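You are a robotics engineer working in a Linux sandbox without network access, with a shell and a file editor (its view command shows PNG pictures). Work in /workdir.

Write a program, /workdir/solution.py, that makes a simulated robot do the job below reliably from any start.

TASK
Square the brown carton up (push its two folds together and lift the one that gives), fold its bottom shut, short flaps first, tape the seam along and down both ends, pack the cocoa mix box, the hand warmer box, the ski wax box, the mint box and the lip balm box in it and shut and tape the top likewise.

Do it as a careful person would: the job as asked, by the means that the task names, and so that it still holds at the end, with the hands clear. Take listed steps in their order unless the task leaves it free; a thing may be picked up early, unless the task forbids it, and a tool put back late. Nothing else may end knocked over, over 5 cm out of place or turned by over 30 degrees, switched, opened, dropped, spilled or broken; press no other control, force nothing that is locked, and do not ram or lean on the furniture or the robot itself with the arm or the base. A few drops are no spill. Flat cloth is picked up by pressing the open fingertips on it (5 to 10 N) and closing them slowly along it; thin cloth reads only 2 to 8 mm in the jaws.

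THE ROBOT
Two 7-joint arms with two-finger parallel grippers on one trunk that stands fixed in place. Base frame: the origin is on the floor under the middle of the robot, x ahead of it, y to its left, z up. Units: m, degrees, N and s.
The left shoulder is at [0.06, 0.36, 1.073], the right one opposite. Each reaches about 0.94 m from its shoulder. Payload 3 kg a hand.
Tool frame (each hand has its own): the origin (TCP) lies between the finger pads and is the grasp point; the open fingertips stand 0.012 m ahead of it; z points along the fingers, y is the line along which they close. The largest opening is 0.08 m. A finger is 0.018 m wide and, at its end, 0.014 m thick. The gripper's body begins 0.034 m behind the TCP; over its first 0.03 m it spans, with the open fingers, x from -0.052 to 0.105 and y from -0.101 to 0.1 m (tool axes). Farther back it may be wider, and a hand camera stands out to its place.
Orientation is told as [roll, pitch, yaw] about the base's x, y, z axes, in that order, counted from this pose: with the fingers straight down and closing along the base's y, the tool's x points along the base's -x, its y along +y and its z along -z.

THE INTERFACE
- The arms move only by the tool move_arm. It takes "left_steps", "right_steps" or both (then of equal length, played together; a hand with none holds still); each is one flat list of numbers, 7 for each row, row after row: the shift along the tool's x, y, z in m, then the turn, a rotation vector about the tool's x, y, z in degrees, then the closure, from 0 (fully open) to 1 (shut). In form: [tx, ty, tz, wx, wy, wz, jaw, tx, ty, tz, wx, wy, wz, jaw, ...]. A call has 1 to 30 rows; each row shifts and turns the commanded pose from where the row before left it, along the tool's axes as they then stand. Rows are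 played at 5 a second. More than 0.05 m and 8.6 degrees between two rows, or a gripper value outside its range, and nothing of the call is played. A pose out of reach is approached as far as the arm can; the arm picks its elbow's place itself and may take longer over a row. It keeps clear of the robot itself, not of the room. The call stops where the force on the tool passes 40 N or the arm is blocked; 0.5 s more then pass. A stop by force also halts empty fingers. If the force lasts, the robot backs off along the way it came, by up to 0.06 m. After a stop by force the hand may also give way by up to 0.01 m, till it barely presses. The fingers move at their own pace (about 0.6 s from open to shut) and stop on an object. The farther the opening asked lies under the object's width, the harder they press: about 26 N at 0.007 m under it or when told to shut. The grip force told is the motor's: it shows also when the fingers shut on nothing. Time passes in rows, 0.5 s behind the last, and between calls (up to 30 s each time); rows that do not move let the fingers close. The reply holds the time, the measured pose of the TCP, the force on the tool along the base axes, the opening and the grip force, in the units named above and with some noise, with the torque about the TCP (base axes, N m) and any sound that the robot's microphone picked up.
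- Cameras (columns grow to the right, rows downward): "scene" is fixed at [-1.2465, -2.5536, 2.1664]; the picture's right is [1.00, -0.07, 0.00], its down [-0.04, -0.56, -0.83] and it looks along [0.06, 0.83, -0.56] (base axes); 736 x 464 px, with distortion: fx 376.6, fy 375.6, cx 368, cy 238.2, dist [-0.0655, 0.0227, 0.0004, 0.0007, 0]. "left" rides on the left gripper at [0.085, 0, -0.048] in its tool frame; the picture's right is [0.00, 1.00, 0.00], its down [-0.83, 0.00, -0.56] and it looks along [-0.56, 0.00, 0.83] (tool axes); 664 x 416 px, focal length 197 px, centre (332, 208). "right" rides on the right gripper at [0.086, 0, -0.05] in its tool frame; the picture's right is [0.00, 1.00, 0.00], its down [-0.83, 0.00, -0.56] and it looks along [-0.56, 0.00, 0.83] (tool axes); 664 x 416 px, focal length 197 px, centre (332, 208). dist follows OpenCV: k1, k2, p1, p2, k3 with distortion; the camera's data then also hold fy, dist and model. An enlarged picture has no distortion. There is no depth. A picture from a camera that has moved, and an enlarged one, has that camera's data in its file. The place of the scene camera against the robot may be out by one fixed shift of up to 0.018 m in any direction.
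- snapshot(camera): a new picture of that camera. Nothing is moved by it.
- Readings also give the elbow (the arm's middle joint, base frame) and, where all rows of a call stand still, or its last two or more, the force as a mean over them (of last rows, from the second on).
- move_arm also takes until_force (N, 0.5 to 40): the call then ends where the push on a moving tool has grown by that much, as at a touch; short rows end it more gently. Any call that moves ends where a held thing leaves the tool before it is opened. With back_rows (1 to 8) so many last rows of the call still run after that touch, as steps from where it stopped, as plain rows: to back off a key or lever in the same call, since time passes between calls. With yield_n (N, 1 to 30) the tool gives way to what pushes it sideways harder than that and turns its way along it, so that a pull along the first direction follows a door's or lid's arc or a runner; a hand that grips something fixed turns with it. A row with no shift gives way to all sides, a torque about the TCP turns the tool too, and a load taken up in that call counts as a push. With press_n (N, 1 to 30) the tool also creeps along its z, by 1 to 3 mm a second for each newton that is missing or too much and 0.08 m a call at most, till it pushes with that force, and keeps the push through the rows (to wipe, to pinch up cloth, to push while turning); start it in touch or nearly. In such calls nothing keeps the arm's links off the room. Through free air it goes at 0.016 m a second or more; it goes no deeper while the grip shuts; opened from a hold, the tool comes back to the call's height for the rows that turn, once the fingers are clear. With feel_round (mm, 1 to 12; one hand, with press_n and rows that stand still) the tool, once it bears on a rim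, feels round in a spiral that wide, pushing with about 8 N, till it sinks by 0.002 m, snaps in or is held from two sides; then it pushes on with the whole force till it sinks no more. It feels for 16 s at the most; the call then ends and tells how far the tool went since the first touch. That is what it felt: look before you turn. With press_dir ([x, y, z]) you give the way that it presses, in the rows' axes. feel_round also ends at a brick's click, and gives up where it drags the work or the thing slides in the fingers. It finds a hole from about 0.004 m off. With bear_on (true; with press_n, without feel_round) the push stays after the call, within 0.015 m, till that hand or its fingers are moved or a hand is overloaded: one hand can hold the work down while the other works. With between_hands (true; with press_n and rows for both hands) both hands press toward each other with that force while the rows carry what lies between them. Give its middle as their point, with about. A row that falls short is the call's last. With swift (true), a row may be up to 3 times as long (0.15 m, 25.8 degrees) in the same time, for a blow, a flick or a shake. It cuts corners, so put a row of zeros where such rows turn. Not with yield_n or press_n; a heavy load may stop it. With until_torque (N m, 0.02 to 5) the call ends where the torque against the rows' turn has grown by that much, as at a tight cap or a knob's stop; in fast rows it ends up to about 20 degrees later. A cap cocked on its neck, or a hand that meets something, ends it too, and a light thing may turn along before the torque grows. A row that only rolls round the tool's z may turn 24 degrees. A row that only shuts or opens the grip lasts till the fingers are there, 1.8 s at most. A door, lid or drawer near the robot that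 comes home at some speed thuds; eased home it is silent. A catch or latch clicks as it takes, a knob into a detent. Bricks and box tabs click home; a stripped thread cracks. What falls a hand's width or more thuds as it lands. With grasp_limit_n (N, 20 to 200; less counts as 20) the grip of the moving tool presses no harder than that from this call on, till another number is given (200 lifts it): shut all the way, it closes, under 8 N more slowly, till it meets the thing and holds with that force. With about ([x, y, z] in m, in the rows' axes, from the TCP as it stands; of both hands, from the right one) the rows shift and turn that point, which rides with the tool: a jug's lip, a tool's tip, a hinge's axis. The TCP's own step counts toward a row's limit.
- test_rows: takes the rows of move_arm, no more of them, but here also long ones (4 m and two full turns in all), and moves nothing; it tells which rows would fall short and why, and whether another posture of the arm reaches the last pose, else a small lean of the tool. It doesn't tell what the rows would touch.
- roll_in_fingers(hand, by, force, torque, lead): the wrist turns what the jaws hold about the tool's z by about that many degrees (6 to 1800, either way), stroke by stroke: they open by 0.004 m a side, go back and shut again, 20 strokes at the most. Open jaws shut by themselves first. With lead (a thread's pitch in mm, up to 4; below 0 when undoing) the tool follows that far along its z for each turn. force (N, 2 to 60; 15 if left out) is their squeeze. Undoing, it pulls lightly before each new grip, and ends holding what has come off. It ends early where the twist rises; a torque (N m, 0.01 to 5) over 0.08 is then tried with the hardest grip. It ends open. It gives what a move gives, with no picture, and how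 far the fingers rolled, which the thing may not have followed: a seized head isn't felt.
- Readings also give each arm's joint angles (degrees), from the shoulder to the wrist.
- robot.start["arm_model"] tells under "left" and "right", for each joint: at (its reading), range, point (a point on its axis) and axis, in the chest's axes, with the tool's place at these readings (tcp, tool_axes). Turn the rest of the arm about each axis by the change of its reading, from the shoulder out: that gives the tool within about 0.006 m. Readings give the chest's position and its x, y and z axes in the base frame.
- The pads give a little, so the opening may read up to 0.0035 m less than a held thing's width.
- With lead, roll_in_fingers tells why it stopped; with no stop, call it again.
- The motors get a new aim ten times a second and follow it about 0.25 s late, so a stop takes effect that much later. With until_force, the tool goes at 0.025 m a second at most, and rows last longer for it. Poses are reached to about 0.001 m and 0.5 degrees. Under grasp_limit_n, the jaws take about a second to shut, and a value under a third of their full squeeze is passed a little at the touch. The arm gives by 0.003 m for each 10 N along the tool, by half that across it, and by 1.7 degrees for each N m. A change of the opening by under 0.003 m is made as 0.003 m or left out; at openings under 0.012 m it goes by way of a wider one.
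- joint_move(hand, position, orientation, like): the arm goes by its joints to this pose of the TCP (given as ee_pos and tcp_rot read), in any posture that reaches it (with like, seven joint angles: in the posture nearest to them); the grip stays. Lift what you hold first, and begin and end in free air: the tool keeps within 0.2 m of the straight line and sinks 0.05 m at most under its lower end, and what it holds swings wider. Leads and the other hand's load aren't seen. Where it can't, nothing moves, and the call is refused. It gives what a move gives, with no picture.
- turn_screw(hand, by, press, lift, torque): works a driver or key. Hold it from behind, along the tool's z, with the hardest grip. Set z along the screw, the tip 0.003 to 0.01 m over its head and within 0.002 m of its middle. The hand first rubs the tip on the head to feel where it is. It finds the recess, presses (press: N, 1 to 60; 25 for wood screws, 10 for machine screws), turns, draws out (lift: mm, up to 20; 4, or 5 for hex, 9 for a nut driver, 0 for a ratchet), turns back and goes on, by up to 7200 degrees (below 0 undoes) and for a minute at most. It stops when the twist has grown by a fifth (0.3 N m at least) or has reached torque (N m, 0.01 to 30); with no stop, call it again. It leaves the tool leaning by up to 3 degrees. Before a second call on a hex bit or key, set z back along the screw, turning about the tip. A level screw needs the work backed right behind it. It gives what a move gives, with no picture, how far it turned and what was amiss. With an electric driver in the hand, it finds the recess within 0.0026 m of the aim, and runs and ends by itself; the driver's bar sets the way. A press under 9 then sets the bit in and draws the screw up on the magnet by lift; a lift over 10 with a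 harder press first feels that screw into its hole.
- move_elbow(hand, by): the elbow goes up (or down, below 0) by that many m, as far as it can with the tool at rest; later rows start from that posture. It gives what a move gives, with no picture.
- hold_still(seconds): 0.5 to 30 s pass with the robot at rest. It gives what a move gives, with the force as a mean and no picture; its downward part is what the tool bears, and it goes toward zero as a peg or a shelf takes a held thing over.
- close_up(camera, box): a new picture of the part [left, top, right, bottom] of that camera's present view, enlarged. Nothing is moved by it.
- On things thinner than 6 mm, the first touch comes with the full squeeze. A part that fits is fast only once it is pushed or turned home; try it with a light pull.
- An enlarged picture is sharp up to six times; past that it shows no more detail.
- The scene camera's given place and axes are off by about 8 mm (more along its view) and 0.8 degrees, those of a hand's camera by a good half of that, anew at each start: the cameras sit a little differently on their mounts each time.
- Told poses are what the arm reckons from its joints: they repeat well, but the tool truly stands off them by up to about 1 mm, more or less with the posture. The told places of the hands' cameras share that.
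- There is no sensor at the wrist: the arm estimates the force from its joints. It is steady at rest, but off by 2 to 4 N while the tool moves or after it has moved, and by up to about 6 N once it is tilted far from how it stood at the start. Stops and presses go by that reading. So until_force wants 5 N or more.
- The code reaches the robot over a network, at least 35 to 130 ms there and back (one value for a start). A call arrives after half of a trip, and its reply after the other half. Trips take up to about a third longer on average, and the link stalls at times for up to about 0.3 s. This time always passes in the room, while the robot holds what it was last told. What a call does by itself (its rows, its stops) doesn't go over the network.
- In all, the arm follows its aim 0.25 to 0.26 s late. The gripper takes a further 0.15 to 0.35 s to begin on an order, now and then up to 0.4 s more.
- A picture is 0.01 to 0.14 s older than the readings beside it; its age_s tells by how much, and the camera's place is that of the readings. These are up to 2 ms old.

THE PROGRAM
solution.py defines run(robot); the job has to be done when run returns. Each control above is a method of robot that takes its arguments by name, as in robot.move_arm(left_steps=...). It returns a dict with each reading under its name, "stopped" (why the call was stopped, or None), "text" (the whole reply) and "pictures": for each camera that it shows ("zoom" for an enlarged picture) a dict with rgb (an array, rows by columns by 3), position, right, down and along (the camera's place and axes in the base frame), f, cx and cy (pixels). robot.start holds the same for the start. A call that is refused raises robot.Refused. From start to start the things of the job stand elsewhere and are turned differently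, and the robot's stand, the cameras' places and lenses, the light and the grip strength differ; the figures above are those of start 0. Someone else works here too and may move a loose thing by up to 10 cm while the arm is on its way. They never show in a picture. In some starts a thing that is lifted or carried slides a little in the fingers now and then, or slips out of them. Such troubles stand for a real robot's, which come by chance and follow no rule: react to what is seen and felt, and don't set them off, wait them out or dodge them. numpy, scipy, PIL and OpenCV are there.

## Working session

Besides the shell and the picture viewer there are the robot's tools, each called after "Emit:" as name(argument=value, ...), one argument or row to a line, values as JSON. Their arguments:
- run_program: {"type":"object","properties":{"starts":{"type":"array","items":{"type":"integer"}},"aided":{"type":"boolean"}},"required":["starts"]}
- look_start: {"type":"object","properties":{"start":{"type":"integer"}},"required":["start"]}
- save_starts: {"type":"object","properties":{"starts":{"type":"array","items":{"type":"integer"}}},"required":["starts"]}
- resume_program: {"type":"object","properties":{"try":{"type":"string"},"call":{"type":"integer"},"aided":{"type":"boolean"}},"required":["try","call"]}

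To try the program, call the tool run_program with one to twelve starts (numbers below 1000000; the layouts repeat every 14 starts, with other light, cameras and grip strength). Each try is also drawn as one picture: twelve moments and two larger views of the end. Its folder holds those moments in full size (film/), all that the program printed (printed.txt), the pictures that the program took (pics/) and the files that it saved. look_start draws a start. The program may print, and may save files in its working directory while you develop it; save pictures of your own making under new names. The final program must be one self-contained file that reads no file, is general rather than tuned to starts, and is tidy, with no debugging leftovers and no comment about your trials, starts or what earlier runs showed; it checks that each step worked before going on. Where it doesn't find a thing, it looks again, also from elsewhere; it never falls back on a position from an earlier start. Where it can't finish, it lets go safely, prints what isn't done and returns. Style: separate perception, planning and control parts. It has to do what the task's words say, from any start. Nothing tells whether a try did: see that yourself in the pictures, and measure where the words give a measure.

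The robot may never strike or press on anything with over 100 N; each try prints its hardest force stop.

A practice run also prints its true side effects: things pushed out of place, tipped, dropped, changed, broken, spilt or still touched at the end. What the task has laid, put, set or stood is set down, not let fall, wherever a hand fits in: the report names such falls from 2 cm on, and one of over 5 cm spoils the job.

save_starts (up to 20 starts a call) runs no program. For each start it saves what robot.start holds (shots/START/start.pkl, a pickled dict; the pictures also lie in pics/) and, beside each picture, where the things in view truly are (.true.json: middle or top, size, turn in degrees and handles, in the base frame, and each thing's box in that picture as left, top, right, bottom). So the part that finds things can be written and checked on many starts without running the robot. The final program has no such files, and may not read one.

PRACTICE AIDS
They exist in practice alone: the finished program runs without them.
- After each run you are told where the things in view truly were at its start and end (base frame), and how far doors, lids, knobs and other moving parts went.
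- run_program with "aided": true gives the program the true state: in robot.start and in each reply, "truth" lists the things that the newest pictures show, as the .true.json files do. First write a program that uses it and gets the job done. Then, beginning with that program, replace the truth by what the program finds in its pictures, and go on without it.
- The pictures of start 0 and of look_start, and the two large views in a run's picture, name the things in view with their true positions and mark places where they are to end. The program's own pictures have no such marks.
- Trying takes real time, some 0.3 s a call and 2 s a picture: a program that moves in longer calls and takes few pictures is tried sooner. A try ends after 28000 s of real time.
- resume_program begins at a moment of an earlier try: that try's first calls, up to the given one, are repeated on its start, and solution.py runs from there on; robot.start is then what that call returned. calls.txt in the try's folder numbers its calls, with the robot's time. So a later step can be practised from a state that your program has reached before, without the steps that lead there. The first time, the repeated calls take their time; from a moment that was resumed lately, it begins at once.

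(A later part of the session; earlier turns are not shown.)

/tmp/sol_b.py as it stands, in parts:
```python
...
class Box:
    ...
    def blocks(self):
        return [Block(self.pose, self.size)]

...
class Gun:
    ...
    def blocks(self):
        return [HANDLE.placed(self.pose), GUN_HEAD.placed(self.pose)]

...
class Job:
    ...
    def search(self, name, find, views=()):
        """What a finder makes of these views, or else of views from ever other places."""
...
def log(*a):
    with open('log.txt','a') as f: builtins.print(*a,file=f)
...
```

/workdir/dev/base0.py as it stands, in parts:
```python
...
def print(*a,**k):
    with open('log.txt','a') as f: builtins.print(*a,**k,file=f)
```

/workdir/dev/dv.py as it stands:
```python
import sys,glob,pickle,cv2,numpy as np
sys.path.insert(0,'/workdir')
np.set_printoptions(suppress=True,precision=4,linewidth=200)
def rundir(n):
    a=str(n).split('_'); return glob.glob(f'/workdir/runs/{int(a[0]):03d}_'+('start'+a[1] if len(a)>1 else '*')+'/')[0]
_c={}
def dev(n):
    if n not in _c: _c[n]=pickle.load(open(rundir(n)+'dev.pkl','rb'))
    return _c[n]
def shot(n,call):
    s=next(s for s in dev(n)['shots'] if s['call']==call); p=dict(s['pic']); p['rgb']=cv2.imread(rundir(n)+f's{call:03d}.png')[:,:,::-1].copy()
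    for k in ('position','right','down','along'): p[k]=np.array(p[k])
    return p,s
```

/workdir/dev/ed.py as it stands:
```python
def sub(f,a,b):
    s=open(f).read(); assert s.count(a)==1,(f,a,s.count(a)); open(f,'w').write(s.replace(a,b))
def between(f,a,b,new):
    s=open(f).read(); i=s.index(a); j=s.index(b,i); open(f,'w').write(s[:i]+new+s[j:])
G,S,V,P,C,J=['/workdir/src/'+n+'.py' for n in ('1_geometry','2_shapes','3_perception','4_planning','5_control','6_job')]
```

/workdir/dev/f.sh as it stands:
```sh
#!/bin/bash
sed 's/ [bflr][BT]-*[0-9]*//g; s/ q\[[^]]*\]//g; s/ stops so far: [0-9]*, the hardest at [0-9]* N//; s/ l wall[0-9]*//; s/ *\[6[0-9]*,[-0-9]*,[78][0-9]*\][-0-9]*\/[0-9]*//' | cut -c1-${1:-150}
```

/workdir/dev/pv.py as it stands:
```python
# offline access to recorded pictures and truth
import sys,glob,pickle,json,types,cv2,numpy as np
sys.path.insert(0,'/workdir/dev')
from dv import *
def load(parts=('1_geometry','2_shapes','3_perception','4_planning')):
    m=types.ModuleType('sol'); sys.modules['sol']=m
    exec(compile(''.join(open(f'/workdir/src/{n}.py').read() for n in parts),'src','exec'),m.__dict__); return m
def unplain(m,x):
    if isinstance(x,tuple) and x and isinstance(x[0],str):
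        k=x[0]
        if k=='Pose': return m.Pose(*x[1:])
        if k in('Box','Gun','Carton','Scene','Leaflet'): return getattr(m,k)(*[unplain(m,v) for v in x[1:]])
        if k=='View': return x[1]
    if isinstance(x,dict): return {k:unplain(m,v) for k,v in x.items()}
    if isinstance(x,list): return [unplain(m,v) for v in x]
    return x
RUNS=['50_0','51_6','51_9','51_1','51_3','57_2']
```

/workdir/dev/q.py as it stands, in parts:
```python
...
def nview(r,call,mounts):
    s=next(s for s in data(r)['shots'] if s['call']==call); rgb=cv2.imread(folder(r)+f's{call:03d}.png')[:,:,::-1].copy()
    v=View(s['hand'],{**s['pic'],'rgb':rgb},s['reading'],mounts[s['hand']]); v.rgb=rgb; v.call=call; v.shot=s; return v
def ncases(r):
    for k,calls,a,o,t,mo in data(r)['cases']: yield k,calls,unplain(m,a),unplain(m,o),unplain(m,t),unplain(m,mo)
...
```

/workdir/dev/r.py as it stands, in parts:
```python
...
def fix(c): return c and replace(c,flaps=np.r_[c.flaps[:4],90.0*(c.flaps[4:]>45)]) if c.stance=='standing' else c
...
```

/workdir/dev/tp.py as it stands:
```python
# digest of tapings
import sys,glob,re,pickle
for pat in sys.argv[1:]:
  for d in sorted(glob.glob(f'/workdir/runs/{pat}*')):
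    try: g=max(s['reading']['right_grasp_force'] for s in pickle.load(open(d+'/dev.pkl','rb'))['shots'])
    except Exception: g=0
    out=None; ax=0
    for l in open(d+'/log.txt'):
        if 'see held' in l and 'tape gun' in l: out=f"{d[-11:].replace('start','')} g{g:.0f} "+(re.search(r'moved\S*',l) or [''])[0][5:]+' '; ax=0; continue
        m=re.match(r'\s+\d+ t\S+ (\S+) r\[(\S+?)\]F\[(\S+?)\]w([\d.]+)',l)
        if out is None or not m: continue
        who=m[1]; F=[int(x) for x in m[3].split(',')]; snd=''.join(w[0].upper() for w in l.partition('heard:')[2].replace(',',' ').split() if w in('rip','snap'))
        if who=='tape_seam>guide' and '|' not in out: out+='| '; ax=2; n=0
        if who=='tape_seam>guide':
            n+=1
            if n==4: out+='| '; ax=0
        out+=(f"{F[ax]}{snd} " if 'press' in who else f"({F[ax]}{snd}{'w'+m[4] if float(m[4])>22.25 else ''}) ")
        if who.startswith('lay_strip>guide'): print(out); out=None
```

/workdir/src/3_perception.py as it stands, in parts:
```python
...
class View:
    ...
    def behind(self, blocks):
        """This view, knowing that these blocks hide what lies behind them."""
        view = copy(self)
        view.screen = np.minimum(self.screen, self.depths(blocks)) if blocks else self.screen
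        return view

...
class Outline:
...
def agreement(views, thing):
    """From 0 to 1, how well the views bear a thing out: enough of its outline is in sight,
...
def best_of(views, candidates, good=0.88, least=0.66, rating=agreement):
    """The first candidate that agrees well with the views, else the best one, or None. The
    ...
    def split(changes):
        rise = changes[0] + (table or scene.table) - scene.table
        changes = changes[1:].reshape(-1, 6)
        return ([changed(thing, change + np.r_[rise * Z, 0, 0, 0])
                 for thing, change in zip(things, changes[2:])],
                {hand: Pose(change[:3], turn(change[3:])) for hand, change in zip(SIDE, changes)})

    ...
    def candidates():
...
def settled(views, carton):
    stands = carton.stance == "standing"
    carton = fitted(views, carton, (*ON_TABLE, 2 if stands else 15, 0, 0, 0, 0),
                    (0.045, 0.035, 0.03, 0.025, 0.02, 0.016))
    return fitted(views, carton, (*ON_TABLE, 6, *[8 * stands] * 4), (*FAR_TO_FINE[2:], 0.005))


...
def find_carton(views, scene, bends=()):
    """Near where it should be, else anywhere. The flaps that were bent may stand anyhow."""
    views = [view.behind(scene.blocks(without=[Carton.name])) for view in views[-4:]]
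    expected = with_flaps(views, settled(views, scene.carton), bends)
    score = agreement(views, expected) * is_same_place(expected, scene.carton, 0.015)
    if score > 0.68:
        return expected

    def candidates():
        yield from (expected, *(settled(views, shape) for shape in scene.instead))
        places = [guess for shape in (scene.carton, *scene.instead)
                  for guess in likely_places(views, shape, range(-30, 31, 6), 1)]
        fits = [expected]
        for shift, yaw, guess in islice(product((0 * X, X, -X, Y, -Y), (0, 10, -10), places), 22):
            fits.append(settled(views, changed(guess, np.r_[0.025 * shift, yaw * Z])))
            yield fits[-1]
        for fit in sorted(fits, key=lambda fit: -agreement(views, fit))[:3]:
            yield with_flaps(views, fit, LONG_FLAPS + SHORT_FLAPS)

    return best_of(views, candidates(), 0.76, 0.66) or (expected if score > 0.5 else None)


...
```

```bash
cd /workdir; grep -n "def load" -A8 dev/pv.py; grep -n "^def \|^[A-Za-z]" dev/st.py | head
```

```text
5:def load(parts=('1_geometry','2_shapes','3_perception','4_planning')):
6-    m=types.ModuleType('sol'); sys.modules['sol']=m
7-    exec(compile(''.join(open(f'/workdir/src/{n}.py').read() for n in parts),'src','exec'),m.__dict__); return m
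8-def unplain(m,x):
9-    if isinstance(x,tuple) and x and isinstance(x[0],str):
10-        k=x[0]
11-        if k=='Pose': return m.Pose(*x[1:])
12-        if k in('Box','Gun','Carton','Scene','Leaflet'): return getattr(m,k)(*[unplain(m,v) for v in x[1:]])
13-        if k=='View': return x[1]
2:from pt import *
3:import json,glob
4:def start(n):
10:if __name__=='__main__':
```

```bash
cd /workdir; sed -i "s#open(f'/workdir/src/{n}.py')#open(__import__('os').environ.get('SRC','/workdir/src')+f'/{n}.py')#" dev/pv.py; cd dev; R="86_1046 86_1022 86_1028 86_1005 86_1057 86_1059 86_1044 82_30 75_15 75_16 75_18 75_19 75_20 76_17 70_13 70_14 70_21 70_23 70_26"; export OMP_NUM_THREADS=1 OPENBLAS_NUM_THREADS=1; (SRC=/workdir/bak/src_16a python3 r.py box,gun,carton,held,there $R > /tmp/ra.txt 2>&1 &  python3 r.py box,gun,carton,held,there $R > /tmp/rb.txt 2>&1; wait); tail -1 /tmp/ra.txt; tail -1 /tmp/rb.txt; for f in a b; do echo; grep -v " box " /tmp/r$f.txt | cut -c1-110 | head -45; done
```

```text
1373 cases 78 off 421s ag [0.   0.   0.   0.   0.   0.   0.   0.62 0.63 0.64 0.64 0.65]
1373 cases 63 off 277s ag [0.   0.   0.   0.   0.63 0.7  0.71 0.73 0.73 0.73 0.74 0.74]

86_1046 [110] 1 gun 6.4,2.1,-0.6 yaw0.1 ag0.78 0.0s False
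86_1046 [163] 1 gun 4.4,1.9,-0.6 yaw-0.0 ag0.76 0.0s False
86_1046 [281] not there
86_1046 [292] 1 held 1.3,3.7,-7.7 yaw-0.0 ag0.81 0.1s False
86_1046 [319] 1 held -2.4,7.4,-8.3 yaw0.5 ag0.81 0.1s False
86_1046 [365, 366] 2 carton 0.4,0.9,0.0 yaw0.3 skew-0.5 fl[-1, 1, 0, 10] ag0.66 8.3s [-73. -73.  49.  70.]
86_1046 [368, 369] 2 carton 0.5,0.5,0.0 yaw0.3 skew-0.4 fl[0, 1, 0, 11] ag0.65 6.6s [-72. -72.  49.  71.]
86_1046 [383, 384] 2 carton 0.5,0.5,0.0 yaw0.3 skew-0.5 fl[0, 1, 0, 9] ag0.67 7.8s [-73. -73.  49.  69.]
86_1046 [386, 387] 2 carton 0.3,0.2,0.0 yaw0.2 skew-0.4 fl[0, 2, 0, 10] ag0.66 6.7s [-73. -72.  49.  69.]
86_1046 [401, 402] 2 carton 0.3,0.4,0.0 yaw0.3 skew-0.5 fl[0, 3, 0, 9] ag0.65 8.1s [-72. -71.  50.  69.]
86_1046 [404, 405] 2 carton 0.4,0.5,0.0 yaw0.3 skew-0.4 fl[0, 2, 0, 9] ag0.65 7.4s [-73. -72.  49.  69.]
86_1046 [419, 420] 2 carton 0.7,0.8,0.0 yaw0.4 skew-0.6 fl[0, 1, 1, 10] ag0.66 8.0s [-73. -73.  50.  70.]
86_1046 [422, 423] 2 carton 0.5,0.7,0.0 yaw0.3 skew-0.5 fl[0, 1, 0, 10] ag0.65 7.1s [-73. -73.  50.  70.]
86_1046 [437, 438] 2 carton 0.5,0.8,0.0 yaw0.4 skew-0.6 fl[0, 1, 1, 9] ag0.65 7.9s [-73. -73.  50.  69.]
86_1022 [72] 1 held -2.7,10.9,-0.7 yaw0.2 ag0.81 0.0s False
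86_1022 [387] 1 gun 2.9,2.9,0.5 yaw0.6 ag0.81 0.0s False
86_1022 [437] 1 gun 3.3,2.6,0.5 yaw0.4 ag0.80 0.0s False
86_1028 [83, 84] 2 carton 0.9,0.3,0.0 yaw0.1 skew0.2 fl[-1, -1, 0, 0] ag0.64 4.8s [0. 0. 0. 0.]
86_1028 [97, 98] 2 carton 0.5,0.3,0.0 yaw0.1 skew-0.0 fl[0, -2, 2, -2] ag0.68 7.2s [ 1. -1.  2. -2.]
86_1028 [212, 213] 2 carton 0.5,-0.0,0.0 yaw0.2 skew0.2 fl[0, 0, 0, 0] ag0.64 4.6s [90. 90. 90. 90.]
86_1028 [437] 1 carton NONE None 3.8s None
86_1005 [36] 1 held 2.7,3.0,-7.4 yaw0.0 ag0.90 0.0s False
86_1005 [323] not there
86_1057 [75, 76] 2 carton 0.4,0.6,0.0 yaw0.2 skew0.4 fl[0, -1, -1, 1] ag0.65 4.8s [0. 0. 0. 0.]
86_1057 [228, 229] 2 carton -2.3,1.6,0.0 yaw0.1 skew-0.2 fl[56, 0, -1, 0] ag0.78 0.7s [-14. -73.  -2.   0.]
86_1057 [231, 232] 2 carton -2.4,1.6,0.0 yaw-0.0 skew-0.1 fl[55, 0, -1, 0] ag0.78 1.2s [-15. -73.  -2.   0.]
86_1057 [248, 249] 2 carton -2.6,1.5,0.0 yaw0.0 skew-0.3 fl[57, 0, -1, 0] ag0.77 0.6s [-15. -75.  -2.   0.]
86_1057 [251, 252] 2 carton -2.8,1.7,0.0 yaw0.0 skew-0.6 fl[57, 0, -1, 0] ag0.77 1.1s [-15. -75.  -2.   1.]
86_1057 [270, 271] 2 carton -2.5,1.5,0.0 yaw0.1 skew-0.3 fl[59, 0, -1, 0] ag0.75 0.7s [-15. -75.  -1.  -0.]
86_1057 [273, 274] 2 carton -2.4,1.7,0.0 yaw0.2 skew-0.3 fl[59, 0, -1, 0] ag0.76 0.9s [-15. -75.  -2.   0.]
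86_1057 [386] not there
86_1057 [410, 411] 2 carton -1.3,-0.1,0.0 yaw-0.4 skew0.6 fl[2, 2, 1, -1] ag0.67 6.5s [91. 91. 90. 88.]
86_1057 [457] 1 carton -3.7,1.8,0.0 yaw0.2 skew-1.5 fl[-8, -8, 0, -1] ag0.79 0.1s [81. 81. 89. 89.]
86_1059 [35] 1 held -0.9,2.2,13.2 yaw0.6 ag0.90 0.0s False
86_1059 [147] 1 gun 3.4,3.2,-0.4 yaw0.5 ag0.85 0.0s False
86_1059 [372] 1 gun 3.8,1.0,-0.4 yaw-0.2 ag0.79 0.0s False
86_1059 [427] 1 gun 4.0,0.6,-0.4 yaw-0.4 ag0.83 0.0s False
86_1044 [202, 203] 2 carton -0.6,-0.1,0.0 yaw0.2 skew-0.1 fl[0, -1, -1, -1] ag0.68 4.9s [90. 90. 90. 90.]
82_30 [342] not there
75_15 [349] not there
75_16 [11, 12] 8 gun None None 13.4s None
75_16 [335] not there
75_16 [407] 1 carton -4.1,2.0,0.0 yaw0.4 skew-2.2 fl[-7, -8, 0, -8] ag0.76 0.2s [82. 81. 89. 82.]
75_16 [417] 1 gun 3.5,2.0,-0.4 yaw0.3 ag0.78 0.0s False
75_18 [72, 73] 2 carton 1.0,2.1,0.0 yaw0.1 skew-0.1 fl[0, -1, 0, 0] ag0.67 6.9s [ 1. -1. -0.  0.]

86_1046 [110] 1 gun 6.4,2.1,-0.6 yaw0.1 ag0.81 0.0s False
86_1046 [163] 1 gun 4.4,1.9,-0.6 yaw-0.0 ag0.79 0.0s False
86_1046 [281] not there
86_1046 [292] 1 held 1.3,3.7,-7.7 yaw-0.0 ag0.91 0.1s False
86_1046 [319] 1 held -2.4,7.4,-8.3 yaw0.5 ag0.81 0.1s False
86_1046 [365, 366] 2 carton 0.4,0.9,0.0 yaw0.3 skew-0.5 fl[-1, 1, 0, 10] ag0.94 0.7s [-73. -73.  49.  70.]
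86_1046 [368, 369] 2 carton 0.5,0.6,0.0 yaw0.4 skew-0.5 fl[0, 1, 0, 10] ag0.94 1.2s [-73. -73.  49.  70.]
86_1022 [72] 1 held -2.7,10.9,-0.7 yaw0.2 ag0.83 0.0s False
86_1022 [387] 1 gun 2.9,2.9,0.5 yaw0.6 ag0.83 0.0s False
86_1022 [437] 1 gun 3.3,2.6,0.5 yaw0.4 ag0.83 0.0s False
86_1028 [437] 1 carton -4.2,2.7,0.0 yaw0.1 skew-3.4 fl[-9, -11, 0, -1] ag0.74 0.2s [81. 79. 91. 90.]
86_1005 [36] 1 held 2.7,3.0,-7.4 yaw0.0 ag0.90 0.0s False
86_1005 [323] not there
86_1057 [386] not there
86_1057 [457] 1 carton -3.7,1.8,0.0 yaw0.2 skew-1.5 fl[-8, -8, 0, -1] ag0.97 0.2s [81. 81. 89. 89.]
86_1059 [35] 1 held -0.9,2.2,13.2 yaw0.6 ag0.90 0.0s False
86_1059 [147] 1 gun 3.4,3.2,-0.4 yaw0.5 ag0.86 0.0s False
86_1059 [372] 1 gun 3.8,1.0,-0.4 yaw-0.2 ag0.79 0.0s False
86_1059 [427] 1 gun 4.0,0.6,-0.4 yaw-0.4 ag0.83 0.0s False
82_30 [342] not there
75_15 [349] not there
75_16 [11, 12] 8 gun None None 13.2s None
75_16 [335] not there
75_16 [407] 1 carton -4.1,2.0,0.0 yaw0.4 skew-2.2 fl[-7, -8, 0, -8] ag0.84 0.2s [82. 81. 89. 82.]
75_16 [417] 1 gun 3.5,2.0,-0.4 yaw0.3 ag0.80 0.0s False
75_18 [140] 1 gun 5.1,1.1,-0.1 yaw0.2 ag0.82 0.0s False
75_18 [152] 1 held 2.1,3.7,1.7 yaw-0.0 ag0.79 0.0s False
75_18 [195] 1 gun 5.3,-0.7,-0.1 yaw-0.2 ag0.81 0.0s False
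75_18 [381] 1 gun 5.5,-0.6,-0.1 yaw-0.4 ag0.81 0.0s False
75_18 [433] 1 gun 5.9,0.8,-0.1 yaw0.2 ag0.80 0.0s False
75_20 [130] 1 gun 2.7,3.1,-0.1 yaw0.5 ag0.82 0.0s False
75_20 [403] 1 gun 4.4,3.7,-0.1 yaw0.8 ag0.74 0.0s False
76_17 [172, 173] 2 gun -5.1,2.8,1.2 yaw-0.8 ag0.83 0.0s False
76_17 [175] 1 gun -2.1,3.5,1.2 yaw-0.5 ag0.93 0.0s False
76_17 [189, 190] 2 gun -0.8,1.2,0.2 yaw0.3 ag0.84 5.6s False
76_17 [413] not there
76_17 [499, 500] 2 gun None ag0.88 6.0s False
76_17 [510, 511] 2 carton -3.5,-0.5,0.0 yaw-0.5 skew-1.1 fl[-8, -10, 0, 11] ag0.87 0.2s [ 82.  80.  86. 102.]
76_17 [516] 1 gun -4.4,10.6,1.2 yaw-0.4 ag0.74 0.0s False
76_17 [527, 528] 2 carton -3.3,-0.4,0.0 yaw-0.6 skew-1.0 fl[-7, -10, -5, 13] ag0.89 0.2s [ 83.  80.  86. 104.]
76_17 [530, 531] 2 gun -2.4,-0.1,0.2 yaw-0.3 ag0.87 5.6s False
70_13 [97] 1 gun 4.6,3.9,-0.1 yaw0.6 ag0.84 0.0s False
70_13 [152] 1 gun 5.0,2.4,-0.1 yaw0.1 ag0.83 0.0s False
70_13 [270] 1 held 1.1,-1.0,5.0 yaw3.0 ag0.76 0.1s False
70_13 [316] 1 gun 4.4,2.2,-0.1 yaw0.1 ag0.85 0.0s False
```

```bash
cd /workdir; grep " box " /tmp/rb.txt | cut -c1-90 | head -20; cat > /tmp/g2.py <<'E'
import sys; sys.path.insert(0,'/workdir/dev')
from r import *
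T=[];W=[]
for r in sys.argv[1:]:
    for k,calls,a,o,t,mo in ncases(r):
        if k!='carton' or t is None: continue
        S=a[0]; V=[nview(r,c,mo).behind(S.blocks(without=['carton'])) for c in calls[-4:]]
        t=fix(t); T.append((round(agreement(V,settled(V,t)),2),r,calls[-1]))
        for sh in S.instead:
            sh=fix(sh); w=settled(V,sh)
            if w.stance!=t.stance or np.abs(w.flaps-t.flaps)[:4].max()>25 or abs(w.skew-t.skew)>20:
                W.append((round(agreement(V,w),2),r,calls[-1],w.stance,t.stance))
T.sort(); W.sort(reverse=True)
print(len(T),np.percentile([x[0] for x in T],[0,2,5,10,50]),[(float(a),b,c) for a,b,c in T[:8]]); print(len(W),np.percentile([x[0] for x in W],[50,90,95,100]),[(float(x[0]),*x[1:]) for x in W[:5]]); print([(float(x[0]),*x[1:]) for x in W if x[3]!=x[4]][:6])
E
R="86_1022 86_1028 86_1005 86_1057 86_1059 86_1044 82_30 75_15 75_16 75_18 75_19 75_20 70_13 70_14 70_21"; export OMP_NUM_THREADS=1 OPENBLAS_NUM_THREADS=1; cd dev; (SRC=/workdir/bak/src_16a python3 /tmp/g2.py $R > /tmp/ga.txt & python3 /tmp/g2.py $R > /tmp/gb.txt; wait); cat /tmp/ga.txt /tmp/gb.txt; SC=0.8 python3 q.py 86_1005:323:there 75_15:349:there
```

```text
86_1046 [238] 1 box 1.0,-1.0,6.8 yaw-0.6 ag0.97 0.0s False
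86_1046 [254] 1 box -59.2,5.5,-77.6 yaw0.9 ag0.73 0.7s False
86_1046 [271] 1 box 15.9,0.7,-7.6 yaw-4.0 ag0.85 0.6s False
86_1046 [296] 1 box 0.7,7.3,0.6 yaw-0.2 ag0.96 0.1s False
86_1046 [331] 1 box NONE None 0.6s None
86_1046 [355] 1 box 52.7,31.9,-80.6 yaw-2.4 ag0.77 0.6s False
86_1022 [11, 12] 8 box -1.3,2.0,3.3 yaw-4.3 ag0.93 0.4s False
86_1057 [335] 1 box -4.4,0.2,-0.9 yaw-0.7 ag0.97 0.0s False
86_1059 [300] 1 box -3.7,-2.1,-0.4 yaw0.0 ag0.95 0.0s False
75_15 [11, 12] 8 box 0.5,-0.6,-2.7 yaw0.1 ag0.85 4.5s False
75_16 [285] 1 box -4.0,0.8,-0.4 yaw0.3 ag0.97 0.0s False
75_19 [278] 1 box -5.0,-2.1,0.0 yaw-0.2 ag0.96 0.0s False
70_23 [304] 1 box -4.6,-0.7,0.0 yaw0.5 ag0.90 0.0s False
70_26 [11, 12] 8 box NONE None 3.8s None
70_26 [14, 15] 2 box NONE None 1.3s None
230 [0.51   0.6658 0.69   0.72   0.81  ] [(0.51, '86_1028', 437), (0.58, '75_18', 425), (0.64, '86_1028', 213), (0.65, '86_1057', 411), (0.66, '86_1057', 76), (0.67, '75_18', 73), (0.67, '75_20', 66), (0.67, '86_1028', 84)]
221 [0.49 0.69 0.72 0.77] [(0.77, '86_1057', 289, 'standing', 'standing'), (0.76, '86_1057', 271, 'standing', 'standing'), (0.76, '86_1057', 249, 'standing', 'standing'), (0.76, '86_1022', 359, 'standing', 'standing'), (0.76, '75_18', 379, 'standing', 'standing')]
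[(0.49, '86_1005', 215, 'lying', 'standing'), (0.47, '86_1059', 239, 'lying', 'standing'), (0.47, '75_19', 218, 'lying', 'standing'), (0.47, '70_14', 226, 'lying', 'standing'), (0.46, '86_1044', 219, 'lying', 'standing'), (0.46, '75_16', 224, 'lying', 'standing')]
230 [0.75   0.78   0.7945 0.82   0.92  ] [(0.75, '75_18', 99), (0.76, '75_18', 73), (0.76, '75_18', 88), (0.78, '70_13', 58), (0.78, '70_13', 144), (0.78, '75_15', 102), (0.78, '75_20', 91), (0.78, '86_1005', 71)]
221 [0.52 0.73 0.75 0.81] [(0.81, '86_1059', 344, 'standing', 'standing'), (0.81, '70_21', 334, 'standing', 'standing'), (0.8, '86_1057', 289, 'standing', 'standing'), (0.8, '75_18', 379, 'standing', 'standing'), (0.79, '86_1057', 271, 'standing', 'standing')]
[(0.51, '86_1005', 215, 'lying', 'standing'), (0.51, '75_16', 224, 'lying', 'standing'), (0.51, '70_14', 226, 'lying', 'standing'), (0.5, '86_1059', 239, 'lying', 'standing'), (0.5, '86_1044', 219, 'lying', 'standing'), (0.5, '70_21', 224, 'lying', 'standing')]
there False
86_1005:323:there there now [668. -32. 739.] vs run None vs true None ag 0.49 0.1s
there False
75_15:349:there there now [665. -46. 740.] vs run None vs true None ag 0.64 0.1s
```

View /workdir/v/a.png

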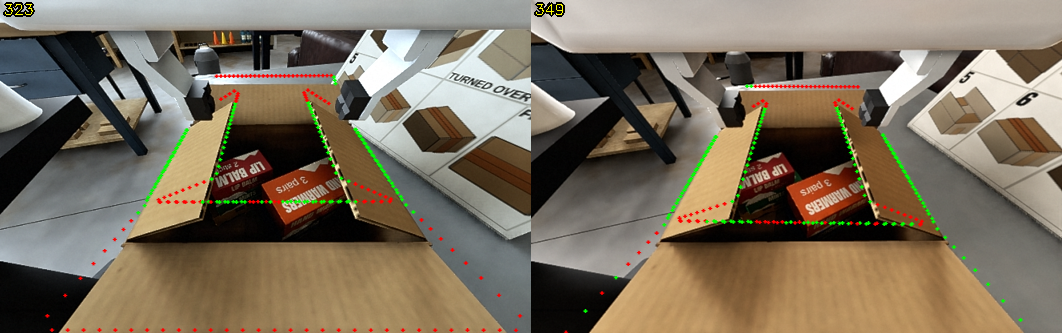

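```bash
cd /workdir; cat > /tmp/e.py <<'E'
import sys; sys.path.insert(0,'/workdir/dev')
from ed import *
sub(V,"    if score > 0.68:\n","    if score > 0.72:\n")
sub(V,"best_of(views, candidates(), 0.76, 0.66) or (expected if score > 0.5 else None)","best_of(views, candidates(), 0.82, 0.68) or (expected if score > 0.56 else None)")
E
python3 /tmp/e.py; for s in 1028 1044; do grep -n "TROUBLE" -B8 -A8 runs/086_start$s/log.txt | dev/f.sh 200 | head -20;  grep -n "stopped in" runs/086_start$s/log.txt | grep -v "as much as was asked" | dev/f.sh 250 | head -4; echo; done; python3 dev/tp.py 086 | cut -c1-220 | head -30
```

```text
44-   see box [41]: mint box[751,-292,753] yaw47.8 tilt0 ag0.97  
45-  42 t83.1 approach_box>approach r[767,-274,831]F[0,0,-1]w68.8  [712,80,742]-106/0
46-  43 t85.1 shift>take_box r[770,-274,776]F[-8,-2,28]w68.5  [712,80,742]-106/0
47-  44 t88.8 take_hold>grip r[774,-273,778]F[0,0,5]w4.5  [712,80,742]-106/0 stopped in row 1 (right hand): the force on the tool passed its limit at 40 N (the readings are from after the stop); the c
48-  45 t90.0 take_hold>grip r[774,-273,778]F[1,0,0]w0.0  [712,80,742]-106/0
49-  46 t91.1 is_holding>wait   [712,80,742]-106/0
50-  47 t92.4 let_go>grip r[774,-273,778]F[0,0,1]w80.0  [712,80,742]-106/0
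51-  48 t93.8 take_hold>let_go r[773,-273,838]F[1,0,1]w80.0  [712,80,742]-106/0
52:TROUBLE make room for the carton the mint box is not in the fingers
53-== recover (call 48)
54-  49 t95.1 recover>draw_off r[773,-273,858]F[1,-2,0]w80.0  [712,80,742]-106/0
55-  50 t97.5 recover>draw_off r[773,-273,1036]F[1,0,-1]w80.0  [712,80,742]-106/0
56-  51 t100.3 search>travel l[645,185,1091]F[-1,1,0]w80.0 r[601,-151,1090]F[2,-1,0]w80.0  [712,80,742]-106/0
57-   see carton [52, 53]: flat[692,8,740] yaw-16.4 skew87.6 [0,0,0,0,0,0,0,0] ag0.94  
58-  54 t103.3 park>travel l[560,280,1080]F[-1,0,1]w80.0 r[561,-400,1080]F[1,0,-1]w80.0 
59-   see gun [55, 56]: tape gun[857,-466,770] yaw5.3 tilt0 ag0.87  
60-   see box [55, 56]: cocoa mix box[862,242,759] yaw4.5 tilt0 ag0.94  
--
304-  292 t649.2 park>travel l[558,279,1081]F[0,1,1]w80.0
305-  293 t653.0 approach>travel r[816,-274,830]F[1,0,0]w67.8
47:  44 t88.8 take_hold>grip r[774,-273,778]F[0,0,5]w4.5  [712,80,742]-106/0 stopped in row 1 (right hand): the force on the tool passed its limit at 40 N (the readings are from after the stop); the commanded pose is now the me
311:  299 t660.5 take_box>take_hold r[816,-274,810]F[1,-1,-1]w39.4 stopped in row 5 (right hand): the held thing left the tool; the commanded pose is now the measured one
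312:TROUBLE pack the mint box stopped in row 5 (right hand): the held thing left the tool; the commanded pose is now the measured one

231-   see box [233]: cocoa mix box[638,299,758] yaw180.0 tilt0 ag0.97  
232-  234 t537.4 approach_box>approach l[676,299,842]F[0,-1,1]w74.1
233-  235 t539.4 pack>take_box l[676,299,788]F[-12,-3,37]w73.8
234-  236 t540.3 take_hold>grip l[678,298,789]F[-2,0,7]w67.9 stopped in row 1 (left hand): the force on the tool passed its limit at 40 N (the readings are from after the stop); the commanded pose is 
235-  237 t543.5 take_hold>grip l[678,299,790]F[0,0,6]w0.0
236-  238 t544.5 is_holding>wait
237-  239 t546.6 let_go>grip l[678,299,790]F[0,-1,0]w79.6
238-  240 t548.0 take_hold>let_go l[678,299,847]F[1,-1,1]w79.6
239:TROUBLE pack the cocoa mix box the cocoa mix box is not in the fingers
240-== recover (call 240)
241-  241 t549.3 recover>draw_off l[678,299,868]F[1,-1,1]w79.6
242-  242 t551.7 recover>draw_off l[677,299,1038]F[0,-1,-1]w79.6
243-  243 t554.0 search>travel l[610,117,1090]F[0,-2,2]w79.6 r[566,-220,1090]F[0,1,1]w80.0
244-   see carton [244, 245]: standing[658,-61,740] yaw-15.4 skew-0.4 [-71,-72,0,-1,90,90,90,90] ag0.92  
245-  246 t557.5 park>travel l[561,280,1080]F[-1,-1,0]w79.6 r[560,-401,1080]F[0,2,0]w80.0
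246-   see gun [247, 248]: tape gun[889,-543,769] yaw2.4 tilt0 ag0.86  
247-   see box [247, 248]: cocoa mix box[655,337,758] yaw-4.2 tilt0 ag0.95 MOVED 0.041 4  
234:  236 t540.3 take_hold>grip l[678,298,789]F[-2,0,7]w67.9 stopped in row 1 (left hand): the force on the tool passed its limit at 40 N (the readings are from after the stop); the commanded pose is now the mea

6_1005 g42 [-1,-1,7][0,-3,0] (1) 0 0 0 -1 0 2R (6RR) | (-5) -4 -4 -3 -1 4R (4RRR) (2RRRR) | (0R) -1 -1 -4 -6 -10 (-14R) (-1S) (-1) 
6_1005 g42 [-1,-2,8][0,-2,-1] (1) 0 0 0 0 2R (5RR) | (-7) -6 -6 -6 -5 0R (3RRR) (0RRRR) | (-1) -1 -2 -1 -4 -7R (-12R) (-1SRR) (0S) 
6_1022 g42 [-4,-1,6][0,-3,0] (4) 3 4 3 4 4 5 6 8R (9RRw22.3) | (-5) -4 -4 2R (7RRR) (2RRRR) | (4R) 2 -1 -4 -8 (-10R) (2) 1S (1) 
6_1022 g42 [-3,-1,6][0,-3,0] (3) 2 2 3 3 6 8R (8RRw22.3) | (-4) -3 -2 3R (6RRR) (2RRRR) | (3R) 2 3 -1 -5 (-7R) (2SRRS) (1) 
6_1028 g40 [-1,-1,6][0,-2,0] (5) 6 5 4 4 5 4 7 9R (11RRw22.4) | (-4) -3 -3 -4 -4R (2RRR) (2RRRR) | (3R) 3 2 1 -2 -6 (-8R) (4S) (5) 
6_1028 g40 [-1,-1,7][0,-2,0] (4) 6 5 5 5 7 9 11R (11RRw22.4) | (-5) -4 -4 -3 -4 2R (7RRR) (3RRRR) | (3R) 3 3 3 1 -2 -4 (-8R) (4SRRS) (6) 
6_1044 g34 [1,-2,7][-1,-1,-1] (1) 2 2 2 2 3 4 6R (8RRw22.3) | (-5) -5 -4 -4 -5 0R (4RRR) (3RRRR) | (2) 0 -1 -1 -1R (-5R) (-2S) (1) 
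6_1044 g34 [0,-2,8][-1,-2,-1] (0) 0 2 0 2 3 2 3 6R (8RRw22.3) | (-6) -4 -4 -4 0R (2RR) (-1RRRR) | (1R) 0 0 -2 -5 -8 (-10R) (-1SRRSw22.3) (-1) 
6_1046 g37 [-5,-1,4][0,-3,0] (0) -1 -1 -2 0 2 4R (4RRw22.3) | (-6R) -6 -1 4 9 (9RRR) (0RRRR) | (-1R) -1 -1 -4 -8 -12 (-13R) (0) -1S (0) 
6_1057 g42 [-1,-1,5][0,-1,0] (2) 2 -1 1 1 1 2R (6RR) | (-6R) -6 -2 3 5 (8RRR) (4RRRR) | (-1R) 1 -1 -4 -8 (-12R) (-2S) (0) 
6_1057 g42 [-1,-1,7][-1,-2,0] (1) 2 1 2 4 5R (7RR) | (-5R) -5 -5 -4 -4 2 6 (7RRR) (3RRRR) | (1) -1 1 1 0 -2 -6R (-7R) (1SRSRS) (1) 
6_1059 g21 [1,-2,5][0,-1,0] (0) 2 1 1 -1 -1 1 3 4 4 5R (3w23.0) (3) (5RRw24.0) | (-7R) -6 -1 4 8 (8RRR) (0RRRRw22.4) | (0R) 0 -2 -4 -7 -8 (-6Rw23.4) (1w24.3) 0 0 0 1 0 -4S (3) 
6_1059 g21 [0,-3,7][-1,-3,-1] (1) 1 1 1 0 2 4 4 6R (5w23.0) (0) (6RRw23.7) | (-5) -5 -3 1R (1RRR) (0RRRR) | (1Rw22.4) 2 1 -2 -5 -7 (-5RSRw23.0) (1w23.7) (0Sw22.7) 
```

```bash
cd /workdir; cat src/5_control.py; sed -n 300,313p runs/086_start1028/log.txt | dev/f.sh 150;  sed -n 60,66p runs/086_start1028/log.txt | dev/f.sh 150
```

```text
# ======================================================================================
# Control
# ======================================================================================

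class Arms:
    """Plays paths of hand poses on the robot and keeps its latest readings."""

    MAX_ROWS = 30
    PLAIN_POSTURE = [0, 0, 0, 120, 0, 60, 0]

    def __init__(self, robot):
        self.robot = robot
        self.reading = dict(robot.start)
        self.aim = {hand: self.pose(hand) for hand in SIDE}  # the commanded poses
        self.heard = []  # the latest sounds
        self.missed = []  # the poses that an arm has failed to reach

    def pose(self, hand):
        return hand_pose(self.reading, hand)

    def twist(self, hand):
        """The hand's twist, counted through whole turns as its last joint has made them."""
        last_joint = self.reading[hand + "_joint angles"][6]
        return nearest(swing_and_twist(self.pose(hand).R)[1], SIDE[hand] * last_joint)

    def force(self, hand):
        return np.array(self.reading[hand + "_force"])

    def resync(self, hand):
        self.aim[hand] = self.pose(hand).with_gap(self.aim[hand].gap)

    def note(self, reply):
        self.reading.update(reply)
        for line in reply["text"].splitlines():
            self.heard += line.partition("heard:")[2].replace(",", " ").split()
        return reply

    def sounds_of(self, action):
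        self.heard = []
        action()
        return list(self.heard)

    def wait(self, seconds):
        self.note(self.robot.hold_still(seconds=seconds))

    def is_wound_up(self, hand):
        """Whether the upper arm has drifted far round, which costs it reach and room."""
        return np.abs(self.reading[hand + "_joint angles"])[[0, 2]].max() > 40

    def is_overstretched(self, hand):
        """Whether the elbow has gone past straight, from where rows cannot bend it again."""
        return self.reading[hand + "_joint angles"][3] < 30

    def unwind(self, hand):
        """Goes back to the plain posture, with the hand about where it is."""
        with suppress(self.robot.Refused):
            self.note(self.robot.joint_move(
                hand=hand, position=self.reading[hand + "_ee_pos"],
                orientation=self.reading[hand + "_tcp_rot"], like=self.PLAIN_POSTURE))
            self.resync(hand)

    def move(self, paths, step=0.008, swing=5.0, **options):
        """Follows paths in rows of at most this step and swing. Tells if a touch ended it,
        where until_force asks for one; any other stop is a Trouble."""
        rows, aims = self._rows(paths, step, swing)
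        for first in range(0, len(aims), self.MAX_ROWS):
            last = min(first + self.MAX_ROWS, len(aims))
            steps = {hand + "_steps": np.ravel(rows[hand][first:last]).tolist() for hand in paths}
            try:
                reply = self.note(self.robot.move_arm(**steps, **options))
            except self.robot.Refused as refusal:
                raise Trouble(f"a move was refused ({refusal})") from refusal
            self.aim.update(aims[last - 1])
            short = [hand for hand in paths if f"{hand} hand out of reach" in reply["text"]]
            missed = [hand for hand in short if self.pose(hand).apart(self.aim[hand])[0] > 0.012]
            self.missed += [self.aim[hand] for hand in missed]
            for hand in SIDE if reply["stopped"] else paths if "press_n" in options else short:
                self.resync(hand)  # a stop eases both hands off
            if reply["stopped"]:
                if "as much as was asked" in reply["stopped"]:
                    return True
                raise Trouble(reply["stopped"])
            if missed:
                raise Trouble(f"the {missed[0]} arm cannot reach a pose")
        return False

    def grip(self, hand, gap, **options):
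        try:
            self.move({hand: [self.aim[hand].with_gap(gap)]}, **options)
        except Trouble:  # a jolt halts the jaws, and eases the hand off
            self.move({hand: [self.aim[hand].with_gap(gap) + 0.001 * Z]})

    def press(self, hand, direction, force, most, sound, step=0.002):
        """Feels forward, from at least two steps off, until the hand pushes with a force, a
        sound is heard, the jaws give or it has gone as far as it may. Gives how far it went."""
        start, pushes, heard, gap = self.aim[hand], [], len(self.heard), self.pose(hand).gap
        for gone in np.arange(step, most + step / 2, step):
            self.move({hand: [start + gone * direction] * 4})  # still rows give a mean force
            pushes.append(-self.force(hand) @ direction)
            if (pushes[-1] - np.mean(pushes[:2]) > force or sound in self.heard[heard:]
                    or self.pose(hand).gap > gap + 0.0006):
                break
        return gone

    def _rows(self, paths, step, swing):
        """The rows for move_arm by hand, and the commanded poses after each row."""
        rows, aims = {hand: [] for hand in paths}, []
        now = {hand: self.aim[hand] for hand in paths}
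        for leg in zip(*paths.values()):
            starts, goals = now, dict(zip(paths, leg))
            count = max(np.divide(starts[hand].apart(goal), (step, swing)).max()
                        for hand, goal in goals.items())
            count = max(int(np.ceil(count - 1e-6)), 1)
            for share in np.arange(1, count + 1) / count:
                after = {hand: starts[hand].toward(goal, share) for hand, goal in goals.items()}
                for hand, pose in after.items():
                    change = now[hand].inverse() @ pose
                    rows[hand].append([*change.p, *turn_vector(change.R), 1 - pose.gap / FULL_GAP])
                aims.append(after)
                now = after
        return rows, aims


  289 t640.0 let_go>grip l[618,-39,817]F[1,0,4]w53.1
  290 t642.3 pack>let_go l[618,-39,947]F[1,1,0]w53.1
   see box [291]: ski wax box[616,-36,762] yaw-168.7 tilt0 ag0.87  
== pack the mint box (call 291, t 642.3)
  292 t649.2 park>travel l[558,279,1081]F[0,1,1]w80.0
  293 t653.0 approach>travel r[816,-274,830]F[1,0,0]w67.8
   see box [294]: mint box[815,-249,753] yaw-89.9 tilt0 ag0.97  
  295 t653.9 approach_box>approach r[816,-274,830]F[1,0,0]w67.8
  296 t655.9 pack>take_box r[816,-275,760]F[2,0,0]w67.8
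  297 t657.8 take_hold>grip r[816,-274,761]F[3,-1,-1]w45.1
  298 t658.9 is_holding>wait
  299 t660.5 take_box>take_hold r[816,-274,810]F[1,-1,-1]w39.4 stopped in row 5 (right hand): the held thing left the tool; the commanded pose is now 
TROUBLE pack the mint box stopped in row 5 (right hand): the held thing left the tool; the commanded pose is now the measured one
== recover (call 299)
   see box [55, 56]: cocoa mix box[862,242,759] yaw4.5 tilt0 ag0.94  
   see box [55, 56]: hand warmer box[724,288,759] yaw-175.9 tilt0 ag0.97  
   see box [55, 56]: ski wax box[592,288,755] yaw96.4 tilt0 ag0.96  
   see box [55, 56]: mint box[786,-290,753] yaw50.8 tilt0 ag0.97 MOVED 0.035 3  
   see box [55, 56]: lip balm box[640,-274,752] yaw62.9 tilt0 ag0.99  
== make room for the carton (call 56, t 103.3)
  57 t108.7 approach>travel r[801,-270,831]F[1,-1,0]w66.9 
```

```bash
cd /workdir; python3 - <<'E'
import re,glob,numpy as np
F=[]
for f in sorted(glob.glob('runs/0[678]*/log.txt')):
    for l in open(f):
        m=re.search(r'(pack|shift)>take_box .*?F\[(-?\d+), ?(-?\d+), ?(-?\d+)\]',l)
        if m: F.append((round(float(np.linalg.norm([int(x) for x in m.groups()[1:]]))),f[5:-8],l.split()[0]))
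F.sort(reverse=True); print(len(F),F[:24])
E
```

```text
282 [(39, '086_start1044', '235'), (29, '086_start1028', '43'), (28, '070_start14', '28'), (26, '078_start37', '42'), (11, '063_start11', '21'), (5, '078_start30', '36'), (4, '086_start1057', '309'), (4, '086_start1044', '315'), (4, '078_start40', '21'), (4, '078_start37', '29'), (4, '075_start16', '274'), (4, '070_start13', '198'), (4, '069_start12', '35'), (4, '062_start2', '253'), (3, '086_start1046', '242'), (3, '086_start1046', '209'), (3, '086_start1044', '21'), (3, '086_start1028', '312'), (3, '086_start1028', '30'), (3, '086_start1022', '335'), (3, '086_start1022', '319'), (3, '082_start30', '266'), (3, '082_start30', '248'), (3, '078_start37', '59')]
```

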